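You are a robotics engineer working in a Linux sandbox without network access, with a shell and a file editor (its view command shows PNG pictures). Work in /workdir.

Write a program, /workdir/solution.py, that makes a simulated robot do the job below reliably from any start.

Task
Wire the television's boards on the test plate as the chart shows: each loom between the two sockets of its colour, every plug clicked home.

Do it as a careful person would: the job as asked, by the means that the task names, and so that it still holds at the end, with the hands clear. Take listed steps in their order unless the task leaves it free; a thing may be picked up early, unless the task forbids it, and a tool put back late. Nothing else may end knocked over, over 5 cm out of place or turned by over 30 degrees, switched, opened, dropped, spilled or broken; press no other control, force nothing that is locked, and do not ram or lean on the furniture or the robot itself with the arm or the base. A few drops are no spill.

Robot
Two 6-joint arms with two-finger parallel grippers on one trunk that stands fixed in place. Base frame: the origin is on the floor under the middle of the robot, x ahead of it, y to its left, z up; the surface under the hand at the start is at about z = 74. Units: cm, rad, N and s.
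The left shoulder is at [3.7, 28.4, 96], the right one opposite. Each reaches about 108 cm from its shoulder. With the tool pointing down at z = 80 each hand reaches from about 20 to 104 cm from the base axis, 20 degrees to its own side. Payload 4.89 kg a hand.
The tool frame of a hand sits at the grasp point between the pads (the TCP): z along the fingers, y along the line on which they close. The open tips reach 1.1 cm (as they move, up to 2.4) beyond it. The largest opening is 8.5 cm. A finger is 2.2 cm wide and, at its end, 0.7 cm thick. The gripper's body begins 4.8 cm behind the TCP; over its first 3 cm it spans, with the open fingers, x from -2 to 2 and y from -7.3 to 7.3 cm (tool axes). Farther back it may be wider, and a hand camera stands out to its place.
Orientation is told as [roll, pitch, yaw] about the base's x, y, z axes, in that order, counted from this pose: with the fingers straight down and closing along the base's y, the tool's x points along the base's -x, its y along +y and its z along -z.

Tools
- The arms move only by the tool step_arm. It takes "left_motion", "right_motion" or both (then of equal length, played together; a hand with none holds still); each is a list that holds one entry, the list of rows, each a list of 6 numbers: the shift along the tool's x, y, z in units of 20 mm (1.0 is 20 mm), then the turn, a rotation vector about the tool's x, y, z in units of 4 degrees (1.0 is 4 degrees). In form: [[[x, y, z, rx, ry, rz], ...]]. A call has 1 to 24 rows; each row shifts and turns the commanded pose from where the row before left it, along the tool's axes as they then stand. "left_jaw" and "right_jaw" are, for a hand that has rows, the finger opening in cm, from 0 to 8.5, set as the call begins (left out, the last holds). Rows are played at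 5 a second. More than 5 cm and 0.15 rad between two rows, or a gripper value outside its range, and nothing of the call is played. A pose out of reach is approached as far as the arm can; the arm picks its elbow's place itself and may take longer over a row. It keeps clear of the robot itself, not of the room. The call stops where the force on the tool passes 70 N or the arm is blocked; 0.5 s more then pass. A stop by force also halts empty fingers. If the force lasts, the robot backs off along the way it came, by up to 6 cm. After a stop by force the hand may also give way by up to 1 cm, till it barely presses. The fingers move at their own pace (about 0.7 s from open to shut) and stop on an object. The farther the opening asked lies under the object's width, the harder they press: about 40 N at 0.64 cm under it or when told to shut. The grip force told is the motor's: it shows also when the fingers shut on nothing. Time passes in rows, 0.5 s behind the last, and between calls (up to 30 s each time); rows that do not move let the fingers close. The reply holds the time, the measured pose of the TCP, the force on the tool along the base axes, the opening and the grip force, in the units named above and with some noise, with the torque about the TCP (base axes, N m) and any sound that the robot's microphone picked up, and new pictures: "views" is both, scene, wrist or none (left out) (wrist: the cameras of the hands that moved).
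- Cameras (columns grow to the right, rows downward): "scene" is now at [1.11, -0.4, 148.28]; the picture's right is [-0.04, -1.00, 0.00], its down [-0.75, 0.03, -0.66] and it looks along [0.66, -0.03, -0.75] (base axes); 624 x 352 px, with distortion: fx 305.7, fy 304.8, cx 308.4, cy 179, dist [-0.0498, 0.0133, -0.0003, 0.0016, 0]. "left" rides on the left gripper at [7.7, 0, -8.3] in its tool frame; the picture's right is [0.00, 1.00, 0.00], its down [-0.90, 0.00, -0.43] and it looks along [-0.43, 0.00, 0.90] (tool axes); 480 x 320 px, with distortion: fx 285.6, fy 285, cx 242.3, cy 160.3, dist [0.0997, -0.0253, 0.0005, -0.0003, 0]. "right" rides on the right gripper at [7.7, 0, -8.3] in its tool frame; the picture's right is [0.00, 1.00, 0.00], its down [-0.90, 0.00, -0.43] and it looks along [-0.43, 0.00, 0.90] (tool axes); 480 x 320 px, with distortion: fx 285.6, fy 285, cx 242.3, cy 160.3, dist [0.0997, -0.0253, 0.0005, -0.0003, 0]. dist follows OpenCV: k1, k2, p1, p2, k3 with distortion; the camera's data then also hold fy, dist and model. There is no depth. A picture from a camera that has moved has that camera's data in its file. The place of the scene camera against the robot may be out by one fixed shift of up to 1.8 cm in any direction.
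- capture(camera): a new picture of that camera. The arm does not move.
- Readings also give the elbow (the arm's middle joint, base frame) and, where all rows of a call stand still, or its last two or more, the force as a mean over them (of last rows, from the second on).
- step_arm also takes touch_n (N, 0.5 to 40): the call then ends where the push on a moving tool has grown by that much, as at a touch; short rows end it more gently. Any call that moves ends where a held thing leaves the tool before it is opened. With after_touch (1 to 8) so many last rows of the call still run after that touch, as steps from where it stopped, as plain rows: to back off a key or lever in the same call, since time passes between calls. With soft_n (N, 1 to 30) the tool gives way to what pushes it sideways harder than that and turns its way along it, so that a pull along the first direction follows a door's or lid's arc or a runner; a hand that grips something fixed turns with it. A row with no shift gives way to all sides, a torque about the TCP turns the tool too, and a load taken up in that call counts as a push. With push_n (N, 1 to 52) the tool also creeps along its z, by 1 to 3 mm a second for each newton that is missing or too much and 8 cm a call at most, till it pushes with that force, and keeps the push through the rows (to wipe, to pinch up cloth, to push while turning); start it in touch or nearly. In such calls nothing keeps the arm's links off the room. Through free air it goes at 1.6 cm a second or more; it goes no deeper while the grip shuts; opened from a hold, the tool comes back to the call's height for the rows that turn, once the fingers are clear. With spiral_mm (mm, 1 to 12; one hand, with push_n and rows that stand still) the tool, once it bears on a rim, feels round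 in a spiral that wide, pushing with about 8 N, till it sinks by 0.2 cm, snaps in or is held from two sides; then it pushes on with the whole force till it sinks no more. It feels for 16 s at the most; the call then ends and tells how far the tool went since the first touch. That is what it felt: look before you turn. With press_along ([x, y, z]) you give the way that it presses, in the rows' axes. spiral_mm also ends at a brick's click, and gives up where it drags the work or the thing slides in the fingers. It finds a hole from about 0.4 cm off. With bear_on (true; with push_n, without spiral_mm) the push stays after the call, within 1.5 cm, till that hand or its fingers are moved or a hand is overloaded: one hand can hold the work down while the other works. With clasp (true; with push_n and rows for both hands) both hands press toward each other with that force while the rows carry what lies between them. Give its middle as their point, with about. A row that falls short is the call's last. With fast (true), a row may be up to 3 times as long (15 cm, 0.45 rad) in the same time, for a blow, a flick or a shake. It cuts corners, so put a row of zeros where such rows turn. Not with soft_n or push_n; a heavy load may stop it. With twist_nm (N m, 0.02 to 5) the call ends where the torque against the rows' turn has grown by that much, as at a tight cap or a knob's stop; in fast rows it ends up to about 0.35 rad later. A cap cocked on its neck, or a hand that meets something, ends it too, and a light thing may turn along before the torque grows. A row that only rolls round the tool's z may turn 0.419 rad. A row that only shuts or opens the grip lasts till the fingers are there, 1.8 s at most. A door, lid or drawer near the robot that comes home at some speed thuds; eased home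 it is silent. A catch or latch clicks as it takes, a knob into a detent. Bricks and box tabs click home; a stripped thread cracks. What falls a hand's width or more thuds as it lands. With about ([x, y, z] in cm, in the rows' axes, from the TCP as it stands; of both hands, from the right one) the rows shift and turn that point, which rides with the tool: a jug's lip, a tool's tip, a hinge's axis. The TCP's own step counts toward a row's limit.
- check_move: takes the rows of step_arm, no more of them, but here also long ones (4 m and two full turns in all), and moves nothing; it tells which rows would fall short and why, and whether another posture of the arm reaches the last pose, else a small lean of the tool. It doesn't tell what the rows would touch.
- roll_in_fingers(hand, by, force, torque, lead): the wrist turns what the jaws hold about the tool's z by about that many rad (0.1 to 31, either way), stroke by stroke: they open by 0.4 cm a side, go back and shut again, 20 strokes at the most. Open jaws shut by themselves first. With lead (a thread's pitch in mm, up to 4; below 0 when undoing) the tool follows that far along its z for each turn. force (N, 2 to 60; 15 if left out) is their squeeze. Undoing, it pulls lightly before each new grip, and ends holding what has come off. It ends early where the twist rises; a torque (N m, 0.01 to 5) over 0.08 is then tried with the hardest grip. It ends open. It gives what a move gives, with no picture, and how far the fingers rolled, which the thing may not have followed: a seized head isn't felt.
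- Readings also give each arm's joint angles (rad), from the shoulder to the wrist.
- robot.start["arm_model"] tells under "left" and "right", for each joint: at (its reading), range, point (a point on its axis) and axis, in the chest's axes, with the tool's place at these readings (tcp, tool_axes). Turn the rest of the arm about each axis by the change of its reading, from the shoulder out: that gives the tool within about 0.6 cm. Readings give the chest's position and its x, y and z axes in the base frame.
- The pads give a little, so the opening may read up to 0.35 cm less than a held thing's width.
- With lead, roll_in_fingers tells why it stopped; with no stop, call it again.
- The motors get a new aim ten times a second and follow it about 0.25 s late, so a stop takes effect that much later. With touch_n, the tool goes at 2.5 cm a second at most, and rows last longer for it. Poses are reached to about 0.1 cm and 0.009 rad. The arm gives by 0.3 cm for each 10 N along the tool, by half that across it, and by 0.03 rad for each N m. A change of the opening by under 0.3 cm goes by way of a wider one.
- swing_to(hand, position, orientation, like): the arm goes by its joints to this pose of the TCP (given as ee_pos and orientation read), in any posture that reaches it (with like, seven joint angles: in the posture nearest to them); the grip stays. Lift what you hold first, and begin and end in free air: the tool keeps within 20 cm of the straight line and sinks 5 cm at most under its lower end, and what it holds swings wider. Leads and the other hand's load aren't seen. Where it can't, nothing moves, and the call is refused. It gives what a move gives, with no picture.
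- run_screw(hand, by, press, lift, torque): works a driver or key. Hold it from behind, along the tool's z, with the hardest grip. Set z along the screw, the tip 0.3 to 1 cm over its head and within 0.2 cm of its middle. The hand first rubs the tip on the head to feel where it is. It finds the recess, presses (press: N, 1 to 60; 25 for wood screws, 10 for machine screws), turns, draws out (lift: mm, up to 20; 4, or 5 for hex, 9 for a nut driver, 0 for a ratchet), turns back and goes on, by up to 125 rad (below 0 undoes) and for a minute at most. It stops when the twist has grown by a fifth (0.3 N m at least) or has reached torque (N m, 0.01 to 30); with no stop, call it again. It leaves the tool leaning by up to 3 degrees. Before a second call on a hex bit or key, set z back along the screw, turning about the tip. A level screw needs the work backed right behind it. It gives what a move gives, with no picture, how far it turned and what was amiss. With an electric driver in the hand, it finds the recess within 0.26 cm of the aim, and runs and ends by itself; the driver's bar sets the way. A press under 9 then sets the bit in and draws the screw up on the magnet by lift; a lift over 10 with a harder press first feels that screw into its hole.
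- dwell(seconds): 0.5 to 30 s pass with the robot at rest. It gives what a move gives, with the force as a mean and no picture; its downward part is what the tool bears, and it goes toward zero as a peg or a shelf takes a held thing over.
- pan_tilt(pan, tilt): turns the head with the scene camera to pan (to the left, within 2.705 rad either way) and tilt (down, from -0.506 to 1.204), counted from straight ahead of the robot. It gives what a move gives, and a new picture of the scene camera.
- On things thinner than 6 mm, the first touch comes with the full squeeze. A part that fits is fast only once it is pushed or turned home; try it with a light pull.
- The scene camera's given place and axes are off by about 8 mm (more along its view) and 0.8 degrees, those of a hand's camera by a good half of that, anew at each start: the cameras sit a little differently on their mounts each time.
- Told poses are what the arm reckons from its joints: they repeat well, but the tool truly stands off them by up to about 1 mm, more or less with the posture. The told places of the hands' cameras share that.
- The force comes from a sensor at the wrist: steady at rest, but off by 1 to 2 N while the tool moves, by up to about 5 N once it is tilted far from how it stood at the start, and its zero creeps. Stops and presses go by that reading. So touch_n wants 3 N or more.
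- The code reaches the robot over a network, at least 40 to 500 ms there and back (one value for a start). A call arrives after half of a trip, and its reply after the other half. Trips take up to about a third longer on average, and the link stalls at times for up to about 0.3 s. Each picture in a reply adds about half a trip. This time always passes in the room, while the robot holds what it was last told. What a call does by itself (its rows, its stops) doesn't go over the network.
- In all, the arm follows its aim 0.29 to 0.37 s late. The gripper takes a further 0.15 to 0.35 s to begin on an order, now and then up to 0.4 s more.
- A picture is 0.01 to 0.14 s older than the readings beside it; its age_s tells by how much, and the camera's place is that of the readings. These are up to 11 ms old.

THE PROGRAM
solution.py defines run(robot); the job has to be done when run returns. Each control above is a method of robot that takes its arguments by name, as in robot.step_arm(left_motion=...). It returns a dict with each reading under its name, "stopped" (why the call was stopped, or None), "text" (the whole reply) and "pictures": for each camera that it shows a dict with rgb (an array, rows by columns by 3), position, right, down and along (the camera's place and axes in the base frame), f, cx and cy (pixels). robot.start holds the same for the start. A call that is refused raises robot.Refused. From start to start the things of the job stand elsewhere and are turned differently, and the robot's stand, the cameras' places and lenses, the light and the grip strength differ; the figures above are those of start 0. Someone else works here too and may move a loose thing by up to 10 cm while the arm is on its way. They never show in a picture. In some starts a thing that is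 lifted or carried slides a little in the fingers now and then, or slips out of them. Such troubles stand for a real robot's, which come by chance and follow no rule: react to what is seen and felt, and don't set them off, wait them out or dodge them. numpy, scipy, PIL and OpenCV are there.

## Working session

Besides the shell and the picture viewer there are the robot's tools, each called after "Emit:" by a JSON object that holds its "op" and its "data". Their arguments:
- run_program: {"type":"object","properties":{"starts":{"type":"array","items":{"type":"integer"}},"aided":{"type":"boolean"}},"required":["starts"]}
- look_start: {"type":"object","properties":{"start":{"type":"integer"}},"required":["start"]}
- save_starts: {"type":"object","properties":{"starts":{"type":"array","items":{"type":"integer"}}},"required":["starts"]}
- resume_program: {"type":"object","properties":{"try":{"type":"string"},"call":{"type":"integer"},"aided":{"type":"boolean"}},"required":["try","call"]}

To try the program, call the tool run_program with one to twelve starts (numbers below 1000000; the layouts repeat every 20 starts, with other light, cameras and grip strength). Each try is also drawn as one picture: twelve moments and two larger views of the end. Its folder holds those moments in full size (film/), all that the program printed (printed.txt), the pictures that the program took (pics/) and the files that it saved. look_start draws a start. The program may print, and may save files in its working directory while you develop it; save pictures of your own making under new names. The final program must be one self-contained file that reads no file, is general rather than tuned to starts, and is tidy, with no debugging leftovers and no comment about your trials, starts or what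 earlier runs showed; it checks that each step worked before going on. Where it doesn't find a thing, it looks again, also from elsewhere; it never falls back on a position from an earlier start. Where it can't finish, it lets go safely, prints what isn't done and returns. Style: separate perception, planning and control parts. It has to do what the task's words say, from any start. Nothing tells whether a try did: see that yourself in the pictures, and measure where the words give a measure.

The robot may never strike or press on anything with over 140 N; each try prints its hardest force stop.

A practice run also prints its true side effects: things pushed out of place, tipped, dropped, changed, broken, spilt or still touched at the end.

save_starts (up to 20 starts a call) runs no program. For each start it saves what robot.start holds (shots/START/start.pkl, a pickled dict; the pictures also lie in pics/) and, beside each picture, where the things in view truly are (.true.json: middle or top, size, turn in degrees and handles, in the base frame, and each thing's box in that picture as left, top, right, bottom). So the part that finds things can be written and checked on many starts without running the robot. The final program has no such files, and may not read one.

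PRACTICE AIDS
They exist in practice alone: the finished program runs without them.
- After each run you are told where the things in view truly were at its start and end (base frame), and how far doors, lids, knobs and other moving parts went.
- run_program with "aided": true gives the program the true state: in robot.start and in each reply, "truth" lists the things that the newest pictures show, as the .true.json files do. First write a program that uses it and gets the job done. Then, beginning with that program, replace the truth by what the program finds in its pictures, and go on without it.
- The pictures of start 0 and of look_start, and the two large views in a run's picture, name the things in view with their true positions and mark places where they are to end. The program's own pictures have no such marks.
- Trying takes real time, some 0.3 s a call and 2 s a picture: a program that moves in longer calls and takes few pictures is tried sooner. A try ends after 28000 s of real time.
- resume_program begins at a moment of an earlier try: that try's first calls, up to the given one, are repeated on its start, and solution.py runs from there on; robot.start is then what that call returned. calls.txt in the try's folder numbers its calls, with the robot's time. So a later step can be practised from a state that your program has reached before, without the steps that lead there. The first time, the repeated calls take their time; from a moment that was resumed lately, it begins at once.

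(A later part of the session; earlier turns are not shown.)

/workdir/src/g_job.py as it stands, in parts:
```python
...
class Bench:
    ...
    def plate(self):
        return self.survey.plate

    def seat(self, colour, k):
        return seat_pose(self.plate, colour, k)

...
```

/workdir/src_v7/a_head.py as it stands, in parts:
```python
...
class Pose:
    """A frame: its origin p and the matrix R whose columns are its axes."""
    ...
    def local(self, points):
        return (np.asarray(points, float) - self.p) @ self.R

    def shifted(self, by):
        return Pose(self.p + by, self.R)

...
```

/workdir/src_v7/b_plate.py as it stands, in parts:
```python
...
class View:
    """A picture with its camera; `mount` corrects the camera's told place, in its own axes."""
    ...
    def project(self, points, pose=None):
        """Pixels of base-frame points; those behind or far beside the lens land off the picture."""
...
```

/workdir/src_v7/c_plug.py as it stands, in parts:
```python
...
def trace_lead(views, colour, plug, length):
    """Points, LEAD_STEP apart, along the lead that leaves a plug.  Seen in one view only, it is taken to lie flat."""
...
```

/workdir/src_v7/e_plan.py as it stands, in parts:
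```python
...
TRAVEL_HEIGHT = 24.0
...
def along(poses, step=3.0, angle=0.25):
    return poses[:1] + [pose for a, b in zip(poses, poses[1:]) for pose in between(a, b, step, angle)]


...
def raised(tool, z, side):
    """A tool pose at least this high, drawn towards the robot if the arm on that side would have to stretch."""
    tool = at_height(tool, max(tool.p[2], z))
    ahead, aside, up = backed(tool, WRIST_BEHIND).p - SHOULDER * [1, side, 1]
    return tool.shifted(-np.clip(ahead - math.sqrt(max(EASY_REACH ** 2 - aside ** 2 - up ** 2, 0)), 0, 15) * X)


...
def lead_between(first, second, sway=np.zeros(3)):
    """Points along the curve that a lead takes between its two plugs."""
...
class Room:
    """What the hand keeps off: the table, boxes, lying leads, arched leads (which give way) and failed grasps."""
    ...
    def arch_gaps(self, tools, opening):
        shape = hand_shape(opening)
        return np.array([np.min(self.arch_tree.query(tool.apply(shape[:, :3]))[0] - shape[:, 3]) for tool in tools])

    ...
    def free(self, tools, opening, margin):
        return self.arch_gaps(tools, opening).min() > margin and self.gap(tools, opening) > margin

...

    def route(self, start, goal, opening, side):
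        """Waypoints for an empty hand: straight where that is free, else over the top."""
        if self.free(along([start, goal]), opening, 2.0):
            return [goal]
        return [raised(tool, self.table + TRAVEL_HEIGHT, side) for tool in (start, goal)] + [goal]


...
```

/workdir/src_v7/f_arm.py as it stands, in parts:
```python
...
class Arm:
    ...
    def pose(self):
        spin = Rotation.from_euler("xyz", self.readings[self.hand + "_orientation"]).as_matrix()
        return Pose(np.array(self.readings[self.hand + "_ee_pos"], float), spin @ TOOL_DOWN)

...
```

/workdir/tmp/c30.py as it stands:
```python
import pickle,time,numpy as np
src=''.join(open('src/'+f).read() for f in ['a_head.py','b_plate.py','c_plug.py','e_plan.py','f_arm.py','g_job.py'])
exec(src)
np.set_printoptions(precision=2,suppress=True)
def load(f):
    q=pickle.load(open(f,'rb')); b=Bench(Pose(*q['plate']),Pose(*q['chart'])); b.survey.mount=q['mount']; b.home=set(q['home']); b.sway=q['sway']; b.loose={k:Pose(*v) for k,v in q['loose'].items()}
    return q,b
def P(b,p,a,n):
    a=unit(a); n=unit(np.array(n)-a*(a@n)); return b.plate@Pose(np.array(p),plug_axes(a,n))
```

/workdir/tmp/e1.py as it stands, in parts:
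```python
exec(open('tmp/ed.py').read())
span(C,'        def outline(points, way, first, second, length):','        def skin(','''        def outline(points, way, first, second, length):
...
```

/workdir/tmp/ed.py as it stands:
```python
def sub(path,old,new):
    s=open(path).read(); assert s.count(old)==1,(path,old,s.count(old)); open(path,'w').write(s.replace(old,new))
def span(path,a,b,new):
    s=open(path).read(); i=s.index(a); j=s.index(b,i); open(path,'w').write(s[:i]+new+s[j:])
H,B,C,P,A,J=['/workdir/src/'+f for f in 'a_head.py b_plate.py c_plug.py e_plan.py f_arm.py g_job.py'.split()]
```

Emit:
{"op": "run_program", "data": {"starts": [140,133,82,84,85,86,88,89,158,90,92,5200]}}

```text
start 140: the program ran to its end; ended at 724 s after 308 calls; force stops 0; side effects: none; picture: runs/066_start140/film.png
truly, at the start (base frame, cm): red loom middle [61.7, 23.3, 74.3]; red plug middle [61.9, 14.7, 74.5], turned -59.0 degrees; red plug middle [66.3, 16.0, 74.5], turned -121.0 degrees; yellow loom middle [75.0, 21.7, 74.3]; yellow plug middle [74.2, 13.1, 74.5], turned 69.0 degrees; yellow plug middle [78.7, 13.9, 74.5], turned 116.0 degrees; blue loom middle [70.9, -42.6, 74.3]; blue plug middle [68.6, -34.3, 74.5], turned 84.0 degrees; blue plug middle [73.2, -34.3, 74.5], turned 102.0 degrees; green loom middle [60.2, -30.0, 75.0]; green plug middle [53.9, -24.5, 74.5], turned 149.0 degrees; green plug middle [57.7, -21.9, 74.5], turned 164.0 degrees; orange loom middle [86.3, -47.6, 74.3]; orange plug middle [82.0, -40.2, 74.5], turned 26.0 degrees; orange plug middle [86.4, -39.0, 74.5], turned -101.0 degrees
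truly, at the end (base frame, cm): red loom middle [66.5, -7.8, 85.4]; red plug middle [66.0, -3.0, 77.3], turned -179.0 degrees; red plug middle [66.0, -11.5, 77.3], turned -180.0 degrees; yellow loom middle [78.2, 1.6, 84.6]; yellow plug middle [74.7, -3.0, 77.2], turned -179.0 degrees; yellow plug middle [82.9, 3.0, 77.3], turned -179.0 degrees; blue loom middle [73.9, -12.1, 84.5]; blue plug middle [78.4, -11.5, 77.3], turned -180.0 degrees; blue plug middle [71.0, -16.5, 77.2], turned -179.0 degrees; green loom middle [71.9, -19.8, 84.8]; green plug middle [66.0, -21.5, 77.2], turned 0.0 degrees; green plug middle [79.0, -20.0, 77.3], turned 179.0 degrees; orange loom middle [73.6, -28.6, 84.8]; orange plug middle [68.5, -26.8, 77.2], turned 180.0 degrees; orange plug middle [78.0, -27.0, 77.2], turned 180.0 degrees
green: the second plug is no longer where it was
All five looms are wired.

start 133: the program ran to its end; ended at 557 s after 260 calls; force stops 0; side effects: none; picture: runs/066_start133/film.png
truly, at the start (base frame, cm): red loom middle [41.6, 38.5, 74.3]; red plug middle [42.4, 29.9, 74.5], turned -55.0 degrees; red plug middle [46.7, 31.6, 74.5], turned -118.0 degrees; yellow loom middle [74.9, 43.1, 74.3]; yellow plug middle [69.3, 36.5, 74.5], turned 34.0 degrees; yellow plug middle [73.5, 34.6, 74.5], turned 81.0 degrees; blue loom middle [58.4, -27.1, 74.3]; blue plug middle [60.4, -18.8, 74.5], turned 55.0 degrees; blue plug middle [64.4, -21.0, 74.5], turned 73.0 degrees; green loom middle [41.9, -10.0, 74.3]; green plug middle [39.5, -1.8, 74.5], turned -71.0 degrees; green plug middle [44.1, -1.7, 74.5], turned -103.0 degrees; orange loom middle [72.0, -23.7, 74.3]; orange plug middle [72.2, -15.1, 74.5], turned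 -6.0 degrees; orange plug middle [76.6, -16.4, 74.5], turned -133.0 degrees; wiring chart middle [92.2, 9.9, 87.3], turned -89.0 degrees
truly, at the end (base frame, cm): red loom middle [56.3, 12.3, 85.3]; red plug middle [56.0, 17.0, 77.2], turned -179.0 degrees; red plug middle [56.0, 8.5, 77.2], turned 180.0 degrees; yellow loom middle [68.1, 21.5, 84.6]; yellow plug middle [64.7, 17.0, 77.3], turned 179.0 degrees; yellow plug middle [72.8, 23.0, 77.3], turned -180.0 degrees; blue loom middle [64.1, 8.1, 84.4]; blue plug middle [68.5, 8.5, 77.3], turned 180.0 degrees; blue plug middle [61.0, 3.5, 77.2], turned -180.0 degrees; green loom middle [62.9, -2.3, 84.6]; green plug middle [56.0, -1.5, 77.2], turned 180.0 degrees; green plug middle [69.0, 0.0, 77.3], turned 180.0 degrees; orange loom middle [63.5, -8.7, 84.8]; orange plug middle [58.5, -6.8, 77.2], turned 179.0 degrees; orange plug middle [68.0, -7.0, 77.3], turned 180.0 degrees; screen cloth middle [75.9, 62.8, 75.3], its own corners [[64.1, 52.4, 74.1], [85.2, 52.4, 74.1], [86.9, 72.1, 74.4], [65.1, 72.6, 74.2]], 43% lying open
All five looms are wired.

start 82: the program ran to its end; ended at 549 s after 275 calls; force stops 0; side effects: none; picture: runs/066_start82/film.png
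truly, at the start (base frame, cm): red loom middle [53.5, 41.5, 74.3]; red plug middle [55.5, 33.1, 74.5], turned -47.0 degrees; red plug middle [59.5, 35.4, 74.5], turned -109.0 degrees; yellow loom middle [77.6, 41.1, 74.3]; yellow plug middle [73.3, 33.7, 74.5], turned 44.0 degrees; yellow plug middle [77.8, 32.6, 74.5], turned 92.0 degrees; blue loom middle [72.9, -21.6, 74.3]; blue plug middle [71.1, -13.2, 74.5], turned 80.0 degrees; blue plug middle [75.7, -13.4, 74.5], turned 99.0 degrees; green loom middle [52.3, -18.6, 74.3]; green plug middle [51.9, -10.0, 74.5], turned -85.0 degrees; green plug middle [56.4, -11.1, 74.5], turned -117.0 degrees; orange loom middle [85.2, -26.0, 74.3]; orange plug middle [81.7, -18.1, 74.5], turned 20.0 degrees; orange plug middle [86.3, -17.5, 74.5], turned -107.0 degrees
truly, at the end (base frame, cm): red loom middle [66.5, 12.2, 85.3]; red plug middle [66.0, 17.0, 77.2], turned -179.0 degrees; red plug middle [66.0, 8.5, 77.2], turned -179.0 degrees; yellow loom middle [78.3, 21.5, 84.6]; yellow plug middle [74.7, 17.0, 77.2], turned -180.0 degrees; yellow plug middle [82.9, 23.0, 77.2], turned -178.0 degrees; blue loom middle [74.3, 8.0, 84.5]; blue plug middle [78.5, 8.5, 77.2], turned -180.0 degrees; blue plug middle [71.0, 3.5, 77.3], turned -179.0 degrees; green loom middle [72.8, -2.3, 84.6]; green plug middle [66.0, -1.5, 77.2], turned 179.0 degrees; green plug middle [79.0, 0.0, 77.3], turned 179.0 degrees; orange loom middle [73.7, -8.6, 84.8]; orange plug middle [68.5, -6.8, 77.3], turned 180.0 degrees; orange plug middle [78.0, -7.0, 77.2], turned 180.0 degrees
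orange: the right arm was stopped: what it held has slipped
All five looms are wired.

start 84: the program ran to its end; ended at 516 s after 260 calls; force stops 0; side effects: none; picture: runs/066_start84/film.png
truly, at the start (base frame, cm): red loom middle [50.8, 38.1, 74.3]; red plug middle [50.4, 29.5, 74.5], turned -63.0 degrees; red plug middle [54.9, 30.5, 74.5], turned -126.0 degrees; yellow loom middle [68.3, 35.6, 74.3]; yellow plug middle [67.2, 27.1, 74.5], turned 66.0 degrees; yellow plug middle [71.7, 27.7, 74.5], turned 114.0 degrees; blue loom middle [63.1, -30.2, 74.3]; blue plug middle [60.8, -21.9, 74.5], turned 83.0 degrees; blue plug middle [65.4, -22.0, 74.5], turned 102.0 degrees; green loom middle [45.6, -27.0, 74.3]; green plug middle [44.3, -18.5, 74.5], turned -79.0 degrees; green plug middle [48.9, -19.1, 74.5], turned -111.0 degrees; orange loom middle [72.3, -29.9, 74.3]; orange plug middle [71.0, -21.4, 74.5], turned 5.0 degrees; orange plug middle [75.6, -22.0, 74.5], turned -122.0 degrees; wiring chart middle [88.7, 9.1, 87.3], turned -94.0 degrees
truly, at the end (base frame, cm): red loom middle [56.6, 7.2, 85.4]; red plug middle [56.0, 12.0, 77.2], turned -179.0 degrees; red plug middle [56.0, 3.5, 77.3], turned -179.0 degrees; yellow loom middle [68.2, 16.6, 84.6]; yellow plug middle [64.7, 12.0, 77.2], turned -179.0 degrees; yellow plug middle [72.9, 18.0, 77.3], turned -179.0 degrees; blue loom middle [64.2, 3.1, 84.5]; blue plug middle [68.5, 3.5, 77.3], turned 179.0 degrees; blue plug middle [61.0, -1.5, 77.3], turned -180.0 degrees; green loom middle [62.9, -7.2, 84.6]; green plug middle [56.0, -6.5, 77.2], turned 179.0 degrees; green plug middle [69.0, -5.0, 77.3], turned 180.0 degrees; orange loom middle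 [63.6, -13.7, 84.8]; orange plug middle [58.5, -11.8, 77.3], turned -179.0 degrees; orange plug middle [68.0, -12.0, 77.3], turned 180.0 degrees; screen cloth middle [75.9, 57.8, 75.3], its own corners [[64.1, 47.4, 74.1], [85.2, 47.4, 74.1], [86.9, 67.1, 74.4], [65.1, 67.6, 74.2]], 43% lying open
All five looms are wired.

start 85: the program ran to its end; ended at 577 s after 260 calls; force stops 0; side effects: none; picture: runs/066_start85/film.png
truly, at the start (base frame, cm): red loom middle [54.1, 38.7, 74.3]; red plug middle [50.5, 30.9, 74.5], turned -85.0 degrees; red plug middle [55.0, 30.2, 74.5], turned -148.0 degrees; yellow loom middle [62.1, 34.5, 74.3]; yellow plug middle [59.1, 26.5, 74.5], turned 53.0 degrees; yellow plug middle [63.7, 26.1, 74.5], turned 101.0 degrees; blue loom middle [61.9, -29.6, 74.3]; blue plug middle [60.3, -21.2, 74.5], turned 79.0 degrees; blue plug middle [64.9, -21.5, 74.5], turned 97.0 degrees; green loom middle [47.3, -23.6, 74.3]; green plug middle [40.5, -18.4, 74.5], turned -35.0 degrees; green plug middle [44.1, -15.6, 74.5], turned -66.0 degrees; orange loom middle [75.7, -26.3, 74.3]; orange plug middle [73.6, -18.0, 74.5], turned 9.0 degrees; orange plug middle [78.2, -18.1, 74.5], turned -118.0 degrees; wiring chart middle [89.0, 10.8, 87.3], turned -88.0 degrees
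truly, at the end (base frame, cm): red loom middle [56.3, 7.3, 85.3]; red plug middle [56.0, 12.0, 77.2], turned -180.0 degrees; red plug middle [56.0, 3.5, 77.2], turned -180.0 degrees; yellow loom middle [68.3, 16.6, 84.6]; yellow plug middle [64.7, 12.0, 77.2], turned -179.0 degrees; yellow plug middle [72.9, 18.0, 77.2], turned -180.0 degrees; blue loom middle [64.1, 3.0, 84.5]; blue plug middle [68.5, 3.5, 77.3], turned 180.0 degrees; blue plug middle [61.0, -1.5, 77.3], turned -179.0 degrees; green loom middle [63.0, -7.2, 84.6]; green plug middle [56.0, -6.5, 77.3], turned 179.0 degrees; green plug middle [69.0, -5.0, 77.3], turned 179.0 degrees; orange loom middle [63.6, -13.6, 84.9]; orange plug middle [58.5, -11.8, 77.2], turned -179.0 degrees; orange plug middle [68.0, -12.0, 77.3], turned -180.0 degrees; screen cloth middle [75.9, 57.8, 75.3], its own corners [[64.1, 47.4, 74.1], [85.2, 47.4, 74.1], [86.9, 67.1, 74.4], [65.1, 67.6, 74.2]], 43% lying open
All five looms are wired.

start 86: the program ran to its end; ended at 552 s after 294 calls; force stops 0; side effects: none; picture: runs/066_start86/film.png
truly, at the start (base frame, cm): red loom middle [53.0, 30.4, 74.3]; red plug middle [51.0, 22.0, 74.5], turned -74.0 degrees; red plug middle [55.6, 22.2, 74.5], turned -136.0 degrees; yellow loom middle [77.3, 32.1, 74.3]; yellow plug middle [72.4, 25.0, 74.5], turned 39.0 degrees; yellow plug middle [76.8, 23.5, 74.5], turned 87.0 degrees; blue loom middle [66.6, -31.9, 74.3]; blue plug middle [64.4, -23.6, 74.5], turned 82.0 degrees; blue plug middle [69.0, -23.6, 74.5], turned 101.0 degrees; green loom middle [49.0, -25.6, 74.3]; green plug middle [48.6, -17.0, 74.5], turned -85.0 degrees; green plug middle [53.1, -18.0, 74.5], turned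 -117.0 degrees; orange loom middle [83.0, -34.5, 74.3]; orange plug middle [80.5, -26.3, 74.5], turned 12.0 degrees; orange plug middle [85.2, -26.2, 74.5], turned -115.0 degrees; wiring chart middle [94.2, 8.6, 87.3], turned -82.0 degrees
truly, at the end (base frame, cm): red loom middle [61.4, 2.3, 85.3]; red plug middle [61.0, 7.0, 77.2], turned -179.0 degrees; red plug middle [61.0, -1.5, 77.2], turned 180.0 degrees; yellow loom middle [73.3, 11.5, 84.6]; yellow plug middle [69.7, 7.0, 77.2], turned -180.0 degrees; yellow plug middle [77.9, 13.0, 77.2], turned -179.0 degrees; blue loom middle [69.2, -1.9, 84.4]; blue plug middle [73.5, -1.5, 77.2], turned -180.0 degrees; blue plug middle [66.0, -6.5, 77.3], turned 180.0 degrees; green loom middle [67.9, -12.3, 84.6]; green plug middle [61.0, -11.5, 77.2], turned 180.0 degrees; green plug middle [74.0, -10.0, 77.3], turned 178.0 degrees; orange loom middle [68.5, -18.6, 84.8]; orange plug middle [63.5, -16.8, 77.2], turned 180.0 degrees; orange plug middle [73.0, -17.0, 77.3], turned 180.0 degrees
All five looms are wired.

start 88: the program ran to its end; ended at 595 s after 316 calls; force stops 0; side effects: none; picture: runs/066_start88/film.png
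truly, at the start (base frame, cm): red loom middle [41.2, 37.2, 74.3]; red plug middle [42.2, 28.6, 74.5], turned -53.0 degrees; red plug middle [46.5, 30.4, 74.5], turned -116.0 degrees; yellow loom middle [68.8, 37.4, 74.3]; yellow plug middle [63.3, 30.8, 74.5], turned 34.0 degrees; yellow plug middle [67.5, 28.9, 74.5], turned 82.0 degrees; blue loom middle [57.3, -29.9, 74.3]; blue plug middle [57.1, -21.3, 74.5], turned 69.0 degrees; blue plug middle [61.5, -22.5, 74.5], turned 88.0 degrees; green loom middle [34.6, -22.2, 74.3]; green plug middle [36.5, -13.8, 74.5], turned -99.0 degrees; green plug middle [40.5, -16.0, 74.5], turned -131.0 degrees; orange loom middle [70.9, -28.4, 74.3]; orange plug middle [66.5, -21.0, 74.5], turned 27.0 degrees; orange plug middle [70.9, -19.8, 74.5], turned -100.0 degrees; wiring chart middle [85.1, 14.2, 87.3], turned -96.0 degrees
truly, at the end (base frame, cm): red loom middle [51.5, 7.3, 85.3]; red plug middle [51.0, 12.0, 77.2], turned -179.0 degrees; red plug middle [51.0, 3.5, 77.2], turned 180.0 degrees; yellow loom middle [63.2, 16.5, 84.6]; yellow plug middle [59.7, 12.0, 77.3], turned -180.0 degrees; yellow plug middle [67.9, 18.0, 77.2], turned -180.0 degrees; blue loom middle [59.1, 3.1, 84.4]; blue plug middle [63.5, 3.5, 77.3], turned -179.0 degrees; blue plug middle [56.0, -1.5, 77.2], turned -180.0 degrees; green loom middle [57.9, -7.3, 84.6]; green plug middle [51.0, -6.5, 77.3], turned 180.0 degrees; green plug middle [64.0, -5.0, 77.3], turned -179.0 degrees; orange loom middle [58.5, -13.6, 84.8]; orange plug middle [53.5, -11.8, 77.2], turned -180.0 degrees; orange plug middle [63.0, -12.0, 77.3], turned 180.0 degrees; screen cloth middle [70.9, 57.8, 75.3], its own corners [[59.1, 47.4, 74.1], [80.2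, 47.4, 74.1], [81.9, 67.1, 74.4], [60.1, 67.6, 74.2]], 43% lying open
All five looms are wired.

start 89: the program ran to its end; ended at 586 s after 308 calls; force stops 0; side effects: none; picture: runs/066_start89/film.png
truly, at the start (base frame, cm): red loom middle [52.3, 23.1, 74.3]; red plug middle [45.3, 18.2, 74.5], turned -116.0 degrees; red plug middle [48.8, 15.2, 74.5], turned -178.0 degrees; yellow loom middle [65.1, 27.8, 74.3]; yellow plug middle [65.2, 19.2, 74.5], turned 74.0 degrees; yellow plug middle [69.6, 20.5, 74.5], turned 122.0 degrees; blue loom middle [66.8, -38.2, 74.3]; blue plug middle [62.6, -30.8, 74.5], turned 98.0 degrees; blue plug middle [67.0, -29.6, 74.5], turned 116.0 degrees; green loom middle [48.3, -36.9, 74.3]; green plug middle [49.1, -28.4, 74.5], turned -92.0 degrees; green plug middle [53.4, -30.0, 74.5], turned -124.0 degrees; orange loom middle [78.8, -37.0, 74.3]; orange plug middle [76.3, -28.8, 74.5], turned 13.0 degrees; orange plug middle [80.9, -28.6, 74.5], turned -114.0 degrees; wiring chart middle [91.0, -3.4, 87.3], turned -89.0 degrees
truly, at the end (base frame, cm): red loom middle [57.1, -2.6, 85.3]; red plug middle [56.1, 2.0, 77.3], turned -180.0 degrees; red plug middle [56.0, -6.5, 77.2], turned -179.0 degrees; yellow loom middle [68.3, 6.6, 84.6]; yellow plug middle [64.7, 2.0, 77.3], turned 180.0 degrees; yellow plug middle [72.9, 8.0, 77.3], turned 180.0 degrees; blue loom middle [64.0, -6.5, 84.2]; blue plug middle [68.5, -6.5, 77.3], turned 180.0 degrees; blue plug middle [61.0, -11.5, 77.3], turned -179.0 degrees; green loom middle [62.9, -17.3, 84.6]; green plug middle [56.0, -16.5, 77.3], turned 180.0 degrees; green plug middle [69.0, -15.0, 77.3], turned 180.0 degrees; orange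 loom middle [63.5, -23.6, 84.9]; orange plug middle [58.5, -21.8, 77.3], turned 179.0 degrees; orange plug middle [68.0, -22.0, 77.3], turned 180.0 degrees; screen cloth middle [75.9, 47.8, 75.3], its own corners [[64.1, 37.4, 74.1], [85.2, 37.4, 74.1], [86.9, 57.1, 74.4], [65.1, 57.6, 74.2]], 43% lying open
red: the fingers shut to 2.64 cm on a width of 2.40 cm
All five looms are wired.

start 158: the program ran to its end; ended at 724 s after 333 calls; force stops 0; side effects: none; picture: runs/066_start158/film.png
truly, at the start (base frame, cm): red loom middle [57.3, 38.0, 74.3]; red plug middle [53.5, 30.3, 74.5], turned 65.0 degrees; red plug middle [57.2, 29.8, 74.5], turned -58.0 degrees; yellow loom middle [67.6, 36.1, 74.3]; yellow plug middle [69.6, 28.2, 74.5], turned -79.0 degrees; yellow plug middle [74.0, 29.7, 74.5], turned 129.0 degrees; blue loom middle [70.5, -32.4, 74.4]; blue plug middle [70.1, -23.9, 74.6], turned 76.0 degrees; blue plug middle [73.0, -24.5, 74.5], turned 76.0 degrees; green loom middle [64.8, -28.6, 74.5]; green plug middle [58.0, -22.9, 74.5], turned 54.0 degrees; green plug middle [62.1, -20.8, 74.5], turned 34.0 degrees; orange loom middle [84.1, -26.7, 74.3]; orange plug middle [78.0, -20.7, 74.5], turned 41.0 degrees; orange plug middle [81.9, -18.4, 74.5], turned -86.0 degrees; wiring chart middle [94.7, 6.8, 87.3], turned -90.0 degrees
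truly, at the end (base frame, cm): red loom middle [61.4, 7.3, 85.3]; red plug middle [61.0, 12.0, 77.2], turned -179.0 degrees; red plug middle [61.0, 3.5, 77.2], turned 179.0 degrees; yellow loom middle [73.1, 16.7, 84.5]; yellow plug middle [69.7, 12.0, 77.3], turned 179.0 degrees; yellow plug middle [77.9, 18.0, 77.3], turned 180.0 degrees; blue loom middle [69.4, 3.1, 84.5]; blue plug middle [73.5, 3.5, 77.2], turned 180.0 degrees; blue plug middle [66.1, -1.5, 77.3], turned -180.0 degrees; green loom middle [67.8, -7.2, 84.7]; green plug middle [61.0, -6.5, 77.3], turned 179.0 degrees; green plug middle [74.0, -5.0, 77.3], turned 179.0 degrees; orange loom middle [68.5, -13.6, 84.9]; orange plug middle [63.5, -11.8, 77.2], turned 179.0 degrees; orange plug middle [73.0, -12.0, 77.2], turned 179.0 degrees; screen cloth middle [80.9, 57.8, 75.3], its own corners [[69.1, 47.4, 74.1], [90.2, 47.4, 74.1], [91.9, 67.1, 74.4], [70.1, 67.6, 74.2]], 43% lying open
All five looms are wired.

start 90: the program ran to its end; ended at 581 s after 261 calls; force stops 0; side effects: none; picture: runs/066_start90/film.png
truly, at the start (base frame, cm): red loom middle [44.7, 17.5, 74.3]; red plug middle [47.1, 9.2, 74.5], turned -44.0 degrees; red plug middle [51.0, 11.6, 74.5], turned -107.0 degrees; yellow loom middle [86.9, 29.9, 74.3]; yellow plug middle [83.3, 22.1, 74.5], turned 49.0 degrees; yellow plug middle [87.8, 21.3, 74.5], turned 97.0 degrees; blue loom middle [67.2, -34.2, 74.3]; blue plug middle [66.6, -25.6, 74.5], turned 72.0 degrees; blue plug middle [71.1, -26.5, 74.5], turned 91.0 degrees; green loom middle [48.1, -27.8, 74.3]; green plug middle [50.2, -19.5, 74.5], turned -101.0 degrees; green plug middle [54.2, -21.8, 74.5], turned -133.0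 degrees; orange loom middle [74.3, -33.1, 74.3]; orange plug middle [76.2, -24.8, 74.5], turned -17.0 degrees; orange plug middle [80.3, -26.9, 74.5], turned -144.0 degrees
truly, at the end (base frame, cm): red loom middle [61.6, 2.3, 85.3]; red plug middle [61.0, 7.0, 77.2], turned -179.0 degrees; red plug middle [61.1, -1.5, 77.3], turned 179.0 degrees; yellow loom middle [73.4, 11.2, 84.7]; yellow plug middle [69.7, 7.0, 77.2], turned 179.0 degrees; yellow plug middle [77.9, 13.0, 77.3], turned 179.0 degrees; blue loom middle [69.2, -1.9, 84.4]; blue plug middle [73.5, -1.5, 77.2], turned -179.0 degrees; blue plug middle [66.0, -6.5, 77.2], turned 179.0 degrees; green loom middle [67.9, -12.3, 84.6]; green plug middle [61.0, -11.5, 77.2], turned 179.0 degrees; green plug middle [74.0, -10.0, 77.2], turned 179.0 degrees; orange loom middle [68.6, -18.7, 84.8]; orange plug middle [63.5, -16.8, 77.2], turned 179.0 degrees; orange plug middle [73.0, -17.0, 77.2], turned 179.0 degrees
All five looms are wired.

start 92: the program ran to its end; ended at 504 s after 260 calls; force stops 0; side effects: none; picture: runs/066_start92/film.png
truly, at the start (base frame, cm): red loom middle [57.5, 41.3, 74.3]; red plug middle [54.2, 33.3, 74.5], turned -83.0 degrees; red plug middle [58.8, 32.8, 74.5], turned -146.0 degrees; yellow loom middle [81.6, 41.7, 74.3]; yellow plug middle [80.2, 33.2, 74.5], turned 64.0 degrees; yellow plug middle [84.8, 33.7, 74.5], turned 112.0 degrees; blue loom middle [67.2, -27.1, 74.3]; blue plug middle [65.0, -18.8, 74.5], turned 83.0 degrees; blue plug middle [69.6, -18.9, 74.5], turned 102.0 degrees; green loom middle [53.5, -25.7, 74.3]; green plug middle [55.5, -17.4, 74.5], turned -100.0 degrees; green plug middle [59.5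, -19.6, 74.5], turned -132.0 degrees; orange loom middle [78.4, -26.9, 74.3]; orange plug middle [77.4, -18.4, 74.5], turned 3.0 degrees; orange plug middle [81.9, -19.1, 74.5], turned -124.0 degrees
truly, at the end (base frame, cm): red loom middle [61.3, 12.3, 85.4]; red plug middle [61.0, 17.0, 77.3], turned -179.0 degrees; red plug middle [61.0, 8.5, 77.2], turned 180.0 degrees; yellow loom middle [73.3, 21.4, 84.6]; yellow plug middle [69.7, 17.0, 77.2], turned 179.0 degrees; yellow plug middle [77.9, 23.0, 77.3], turned 179.0 degrees; blue loom middle [69.1, 8.0, 84.5]; blue plug middle [73.5, 8.5, 77.3], turned 180.0 degrees; blue plug middle [66.0, 3.5, 77.3], turned 180.0 degrees; green loom middle [68.0, -2.3, 84.6]; green plug middle [61.0, -1.5, 77.3], turned 179.0 degrees; green plug middle [74.0, 0.0, 77.3], turned 179.0 degrees; orange loom middle [68.5, -8.5, 84.9]; orange plug middle [63.5, -6.8, 77.2], turned 180.0 degrees; orange plug middle [73.0, -7.0, 77.2], turned 179.0 degrees
All five looms are wired.

start 5200: the program ran to its end; ended at 795 s after 385 calls; force stops 0; side effects: none; picture: runs/066_start5200/film.png
truly, at the start (base frame, cm): red loom middle [61.7, 23.3, 74.3]; red plug middle [61.9, 14.7, 74.5], turned -59.0 degrees; red plug middle [66.3, 16.0, 74.5], turned -121.0 degrees; yellow loom middle [75.0, 21.7, 74.3]; yellow plug middle [74.2, 13.1, 74.5], turned 69.0 degrees; yellow plug middle [78.7, 13.9, 74.5], turned 116.0 degrees; blue loom middle [70.9, -42.6, 74.3]; blue plug middle [68.6, -34.3, 74.5], turned 84.0 degrees; blue plug middle [73.2, -34.3, 74.5], turned 102.0 degrees; green loom middle [60.2, -30.0, 75.0]; green plug middle [53.9, -24.5, 74.5], turned 149.0 degrees; green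 plug middle [57.7, -21.9, 74.5], turned 164.0 degrees; orange loom middle [86.3, -47.6, 74.3]; orange plug middle [82.0, -40.2, 74.5], turned 26.0 degrees; orange plug middle [86.4, -39.0, 74.5], turned -101.0 degrees; screen cloth middle [85.9, 42.8, 75.3], its own corners [[74.1, 32.4, 74.1], [95.2, 32.4, 74.1], [96.9, 52.1, 74.4], [75.1, 52.6, 74.2]], 43% lying open
truly, at the end (base frame, cm): red loom middle [66.6, -7.8, 85.3]; red plug middle [66.0, -3.0, 77.3], turned -179.0 degrees; red plug middle [66.0, -11.5, 77.2], turned -179.0 degrees; yellow loom middle [78.2, 1.6, 84.6]; yellow plug middle [74.7, -3.0, 77.3], turned -179.0 degrees; yellow plug middle [82.9, 3.0, 77.3], turned -180.0 degrees; blue loom middle [74.1, -12.0, 84.5]; blue plug middle [78.5, -11.5, 77.3], turned 180.0 degrees; blue plug middle [71.0, -16.5, 77.2], turned -180.0 degrees; green loom middle [72.3, -21.8, 80.5]; green plug middle [66.0, -21.5, 77.2], turned 0.0 degrees; green plug middle [79.0, -20.0, 77.3], turned -179.0 degrees; orange loom middle [73.6, -28.7, 84.8]; orange plug middle [68.5, -26.8, 77.2], turned -179.0 degrees; orange plug middle [78.0, -27.0, 77.2], turned 180.0 degrees
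green: the second plug is no longer where it was
green: the fingers shut to 0.00 cm on a width of 1.50 cm
green: the second plug is no longer where it was
green: the fingers shut to 1.18 cm on a width of 1.50 cm
green: the fingers met something short of the plug
All five looms are wired.
```

```bash
cd /workdir && cat > tmp/c52.py <<'E'
exec(open('tmp/c30.py').read())
import glob,sys
def case(d,ns):
    fs=[glob.glob('%s/p%03d_*.pkl'%(d,n))[0] for n in ns]
    qs=[pickle.load(open(f,'rb')) for f in fs]; q,b=load(fs[-1])
    vs=[View(p,p['mount'][p['cam']]) for p in qs]
    return qs,b,vs
if __name__=='__main__':
  ims=[]
  for d,ns in (('runs/063_start80',(94,97,100)),('runs/063_start62',(92,95,98))):
    ns=[int(f.split('/')[-1][1:4]) for f in sorted(glob.glob(d+'/p*_g_look_closely.pkl'))[:2]+sorted(glob.glob(d+'/p*_g_second_plug.pkl'))[:1]]
    qs,b,vs=case(d,ns); plug=b.loose['green']; seated=b.seat('green',0)
    tr=trace_lead(vs[:2],'green',plug,14.0); bz=lead_between(plug,seated)
    print(d,ns); print(b.plate.local(tr[::3]).T); print(b.plate.local(bz[:16:2]).T)
    tools=[Pose(*q['tool']) for q in qs]; print([ (b.plate.local(t.p),t.R[:,2]) for t in tools])
    room=b.room(); way=room.route(tools[1],tools[2],4.0,-1); print(len(way))
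    path=along([tools[1]]+way,1.0)
    for lead in (tr[3:],bz[3:]):
        rr=Room(room.table,room.boxes,[],[lead],[]); print(rr.arch_gaps(path[-16:],4.0).round(1))
    row=[]
    for v in vs:
        im=cv2.resize(v.rgb.astype(np.uint8),None,fx=1.3,fy=1.3)
        for pts,col in ((tr,(255,0,255)),(bz,(255,255,0))):
            for p in v.project(pts): cv2.circle(im,tuple((p*1.3).clip(-999,999).astype(int)),2,col,-1)
        row.append(im)
    ims.append(np.hstack(row))
  cv2.imwrite('tmp/m.png',np.vstack(ims)[...,::-1])
E
python3 tmp/c52.py
```

```text
runs/063_start80 [94, 97, 100]
[[  4.11   3.77   3.4    2.68   1.52   0.15  -1.41  -3.05]
 [-21.29 -20.52 -19.92 -19.32 -18.78 -18.09 -17.32 -16.58]
 [  2.68   4.26   5.92   7.45   8.72   9.64  10.07  10.15]]
[[  4.11   3.43   2.98   2.74   2.68   2.76   2.96   3.26]
 [-21.29 -19.72 -18.24 -16.86 -15.59 -14.43 -13.37 -12.42]
 [  2.68   5.41   7.85   9.98  11.78  13.21  14.27  14.93]]
[(array([ -1.56, -18.16,  11.  ]), array([ 0.43, -0.25, -0.87])), (array([ -1.52, -26.28,  10.95]), array([ 0.44,  0.25, -0.86])), (array([ -1.41, -18.26,   8.16]), array([ 0.59, -0.37, -0.71]))]
3
[10.3  9.3  8.3  7.4  6.4  5.4  4.5  3.5  2.6  1.7  1.   0.8  1.   1.1
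  1.1  0.9]
[7.1 6.3 5.6 4.9 4.2 3.6 3.1 2.5 2.  1.5 1.2 1.1 1.  1.3 1.7 1.9]
runs/063_start62 [92, 95, 98]
[[  5.23   5.07   4.95   4.81   4.61   4.44   4.27   4.1 ]
 [-21.49 -20.77 -20.11 -19.57 -19.13 -18.88 -18.63 -18.37]
 [  2.65   4.29   5.96   7.67   9.4   11.17  12.95  14.72]]
[[  5.23   4.78   4.47   4.28   4.19   4.18   4.25   4.38]
 [-21.49 -20.04 -18.66 -17.33 -16.08 -14.91 -13.81 -12.82]
 [  2.65   5.5    8.02  10.21  12.03  13.47  14.52  15.15]]
[(array([ -1.48, -18.06,  11.04]), array([ 0.43, -0.25, -0.86])), (array([ -1.57, -26.21,  11.04]), array([ 0.43,  0.25, -0.87])), (array([  0.53, -19.68,   9.11]), array([ 0.51, -0.24, -0.83]))]
3
[5.9 5.  4.2 3.4 2.5 1.7 1.2 1.2 1.3 1.4 1.6 1.7 1.8 2.  2.2 2.3]
[8.  7.3 6.5 5.8 5.1 4.4 3.7 3.1 2.6 2.1 1.8 1.5 1.4 1.5 1.7 1.8]
```

View /workdir/tmp/m.png

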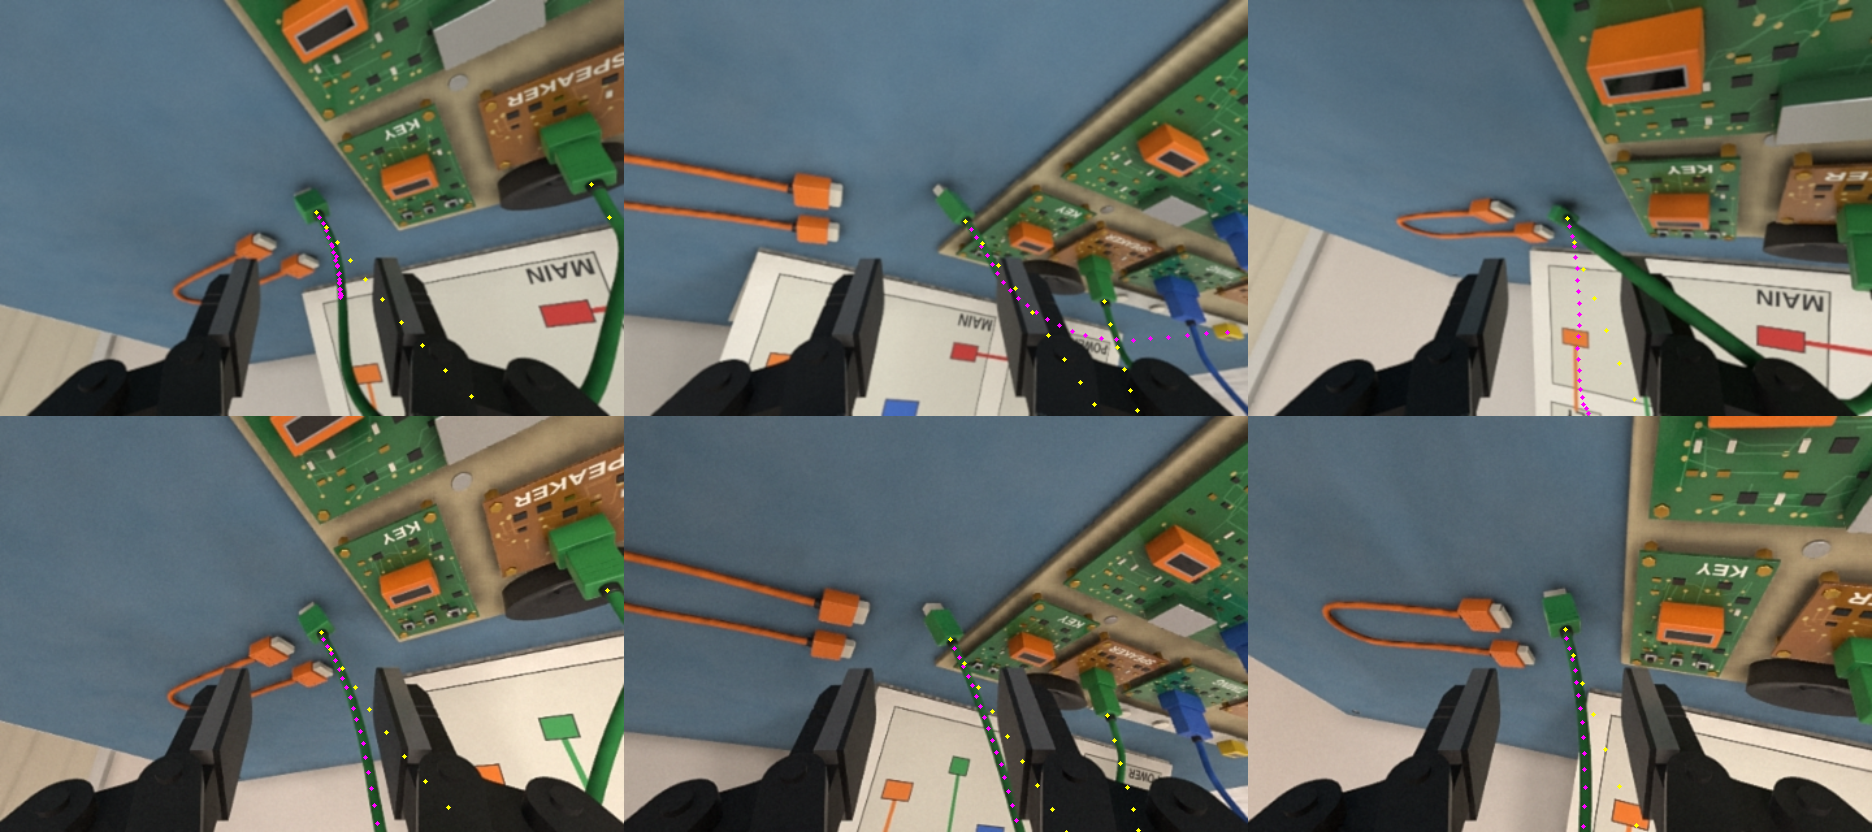

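```bash
cd /workdir && python3 - <<'E'
exec(open('tmp/ed.py').read())
sub(P,'''    def route(self, start, goal, opening, side):
        """Waypoints for an empty hand: straight where that is free, else over the top."""
        if self.free(along([start, goal]), opening, 2.0):
            return [goal]
        return [raised(tool, self.table + TRAVEL_HEIGHT, side) for tool in (start, goal)] + [goal]
''','''    def way_down(self, goal, opening, side):
        """Waypoints from on high to a pose.  Near an arch the hand comes down farther back and moves in level."""
        behind = goal.shifted(-8 * goal.R[:, 2] * [1, 1, 0])
        direct, roundabout = ([raised(way[0], self.table + TRAVEL_HEIGHT, side)] + way
                              for way in ([goal], [behind, goal]))
        gap = self.arch_gaps(along(direct, 1.5), opening).min()
        if (gap < 2.5 and self.free(along(roundabout[:2], 1.5), opening, max(gap, 0) + 1)
                and self.free(along(roundabout[1:], 1.5), opening, max(gap - 0.3, 0.3))):
            return roundabout
        return direct

    def route(self, start, goal, opening, side):
        """Waypoints for an empty hand: straight where that is free, else over the top."""
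        if self.free(along([start, goal]), opening, 2.0):
            return [goal]
        return [raised(start, self.table + TRAVEL_HEIGHT, side)] + self.way_down(goal, opening, side)
''')
E
cat > tmp/c53.py <<'E'
exec(open('tmp/c30.py').read())
import glob,collections
S=collections.defaultdict(list)
for d in sorted(glob.glob('runs/063_*')):
    for f in sorted(glob.glob(d+'/p*.pkl')):
        tag=f.split('/')[-1][5:-4]
        if not any(t in tag for t in('look_closely','second_plug','first_plug')): continue
        q,b=load(f); room=b.room(); goal=Pose(*q['tool']); side=1 if q['cam']=='left' else -1
        w=room.way_down(goal,4.0,side); dr=[raised(goal,room.table+TRAVEL_HEIGHT,side),goal]
        S[tag].append((len(w)-2,room.arch_gaps(along(dr,1.5),4.0).min(),room.arch_gaps(along(w,1.5),4.0).min(),room.gap(along(w,1.5),4.0)))
        if 'start80' in d and tag[0]=='g': print(f[-26:],np.array(S[tag][-1]))
for t,v in S.items(): v=np.array(v).clip(-9,20); print(t,len(v),'round',int(v[:,0].sum()),'direct min/med',v[:,1].min().round(1),np.median(v[:,1]).round(1),'now',v[:,2].min().round(1),np.median(v[:,2]).round(1),'box',v[:,3].min().round(1))
E
python3 tmp/c53.py
```

```text
rt80/p074_g_first_plug.pkl [ 0.   10.98 10.98  2.58]
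80/p094_g_look_closely.pkl [0.   3.85 3.85 6.78]
80/p097_g_look_closely.pkl [0.   6.58 6.58 8.77]
t80/p100_g_second_plug.pkl [1.   1.05 1.95 2.81]
80/p103_g_look_closely.pkl [1.   2.11 2.16 6.02]
80/p106_g_look_closely.pkl [0.   7.02 7.02 8.79]
80/p109_g_look_closely.pkl [0.   9.04 9.04 9.  ]
t80/p112_g_second_plug.pkl [0.   2.63 2.63 4.39]
b_first_plug 13 round 0 direct min/med 18.4 20.0 now 18.4 20.0 box 4.4
b_look_closely 32 round 0 direct min/med 3.3 6.4 now 3.3 6.4 box 5.5
b_second_plug 12 round 8 direct min/med 1.0 1.3 now 2.3 2.4 box 3.9
g_first_plug 12 round 0 direct min/med 11.0 20.0 now 11.0 20.0 box 2.6
g_look_closely 31 round 1 direct min/med 2.1 6.5 now 2.2 6.5 box 6.0
g_second_plug 13 round 11 direct min/med 1.0 1.5 now 1.6 1.7 box 2.8
o_first_plug 13 round 0 direct min/med 15.2 18.6 now 15.2 18.6 box 3.8
o_look_closely 44 round 0 direct min/med 1.7 5.3 now 1.7 5.3 box 4.4
o_second_plug 12 round 10 direct min/med 2.3 2.4 now 2.6 3.1 box 5.8
y_first_plug 13 round 0 direct min/med 20.0 20.0 now 20.0 20.0 box 2.7
y_look_closely 28 round 0 direct min/med 3.8 6.4 now 3.8 6.4 box 4.5
y_second_plug 12 round 9 direct min/med 2.0 2.4 now 2.5 3.2 box 3.6
r_first_plug 13 round 0 direct min/med 17.2 20.0 now 17.2 20.0 box 4.4
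r_look_closely 26 round 0 direct min/med 3.3 5.1 now 3.3 5.1 box 8.1
r_second_plug 13 round 1 direct min/med 1.8 2.7 now 1.8 2.7 box 5.7
```

```bash
cd /workdir && cmp solution.py final_v7.py && echo same && diff -r src src_v7; wc -l solution.py src/*.py; cat build.sh; cat tmp/mk.py
```

```text
same
diff -r src/e_plan.py src_v7/e_plan.py
177,187d176
<     def way_down(self, goal, opening, side):
<         """Waypoints from on high to a pose.  Near an arch the hand comes down farther back and moves in level."""
<         behind = goal.shifted(-8 * goal.R[:, 2] * [1, 1, 0])
<         direct, roundabout = ([raised(way[0], self.table + TRAVEL_HEIGHT, side)] + way
<                               for way in ([goal], [behind, goal]))
<         gap = self.arch_gaps(along(direct, 1.5), opening).min()
<         if (gap < 2.5 and self.free(along(roundabout[:2], 1.5), opening, max(gap, 0) + 1)
<                 and self.free(along(roundabout[1:], 1.5), opening, max(gap - 0.3, 0.3))):
<             return roundabout
<         return direct
< 
192c181
<         return [raised(start, self.table + TRAVEL_HEIGHT, side)] + self.way_down(goal, opening, side)
---
>         return [raised(tool, self.table + TRAVEL_HEIGHT, side) for tool in (start, goal)] + [goal]
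  1846 solution.py
   108 src/a_head.py
   225 src/b_plate.py
   396 src/c_plug.py
   507 src/e_plan.py
   123 src/f_arm.py
   498 src/g_job.py
  3703 total
#!/bin/sh
# ./build.sh [extra files]: concatenates the sources
cd /workdir && cat src/*.py "$@" > solution.py && python -m pyflakes solution.py 2>/dev/null; python -c "import ast;ast.parse(open('/workdir/solution.py').read())"
import pickle,sys,numpy as np
def header(f):
    q=pickle.load(open(f,'rb'))
    state=dict(plate=[x.tolist() for x in q['plate']],chart=[x.tolist() for x in q['chart']],mount={k:v.tolist() for k,v in q['mount'].items()},home=q['home'],sway=q['sway'],loose={k:[x.tolist() for x in v] for k,v in q['loose'].items()})
    return '''
STATE=%r
def restore(robot):
    job=Job(robot); job.bench=b=Bench(Pose(*map(np.array,STATE['plate'])),Pose(*map(np.array,STATE['chart']))); b.survey.mount={k:np.array(v) for k,v in STATE['mount'].items()}
    b.home=set(STATE['home']); b.sway=dict(STATE['sway']); b.loose={k:Pose(*map(np.array,v)) for k,v in STATE['loose'].items()}
    for arm in job.arms.values(): arm.jaw=0 if robot.start[arm.hand+'_gripper_force']>5 else round(min(arm.opening,8.5),2)
    return job,b
'''%state
open('tmp/x1.py','w').write(header(sys.argv[1])+sys.stdin.read())
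```

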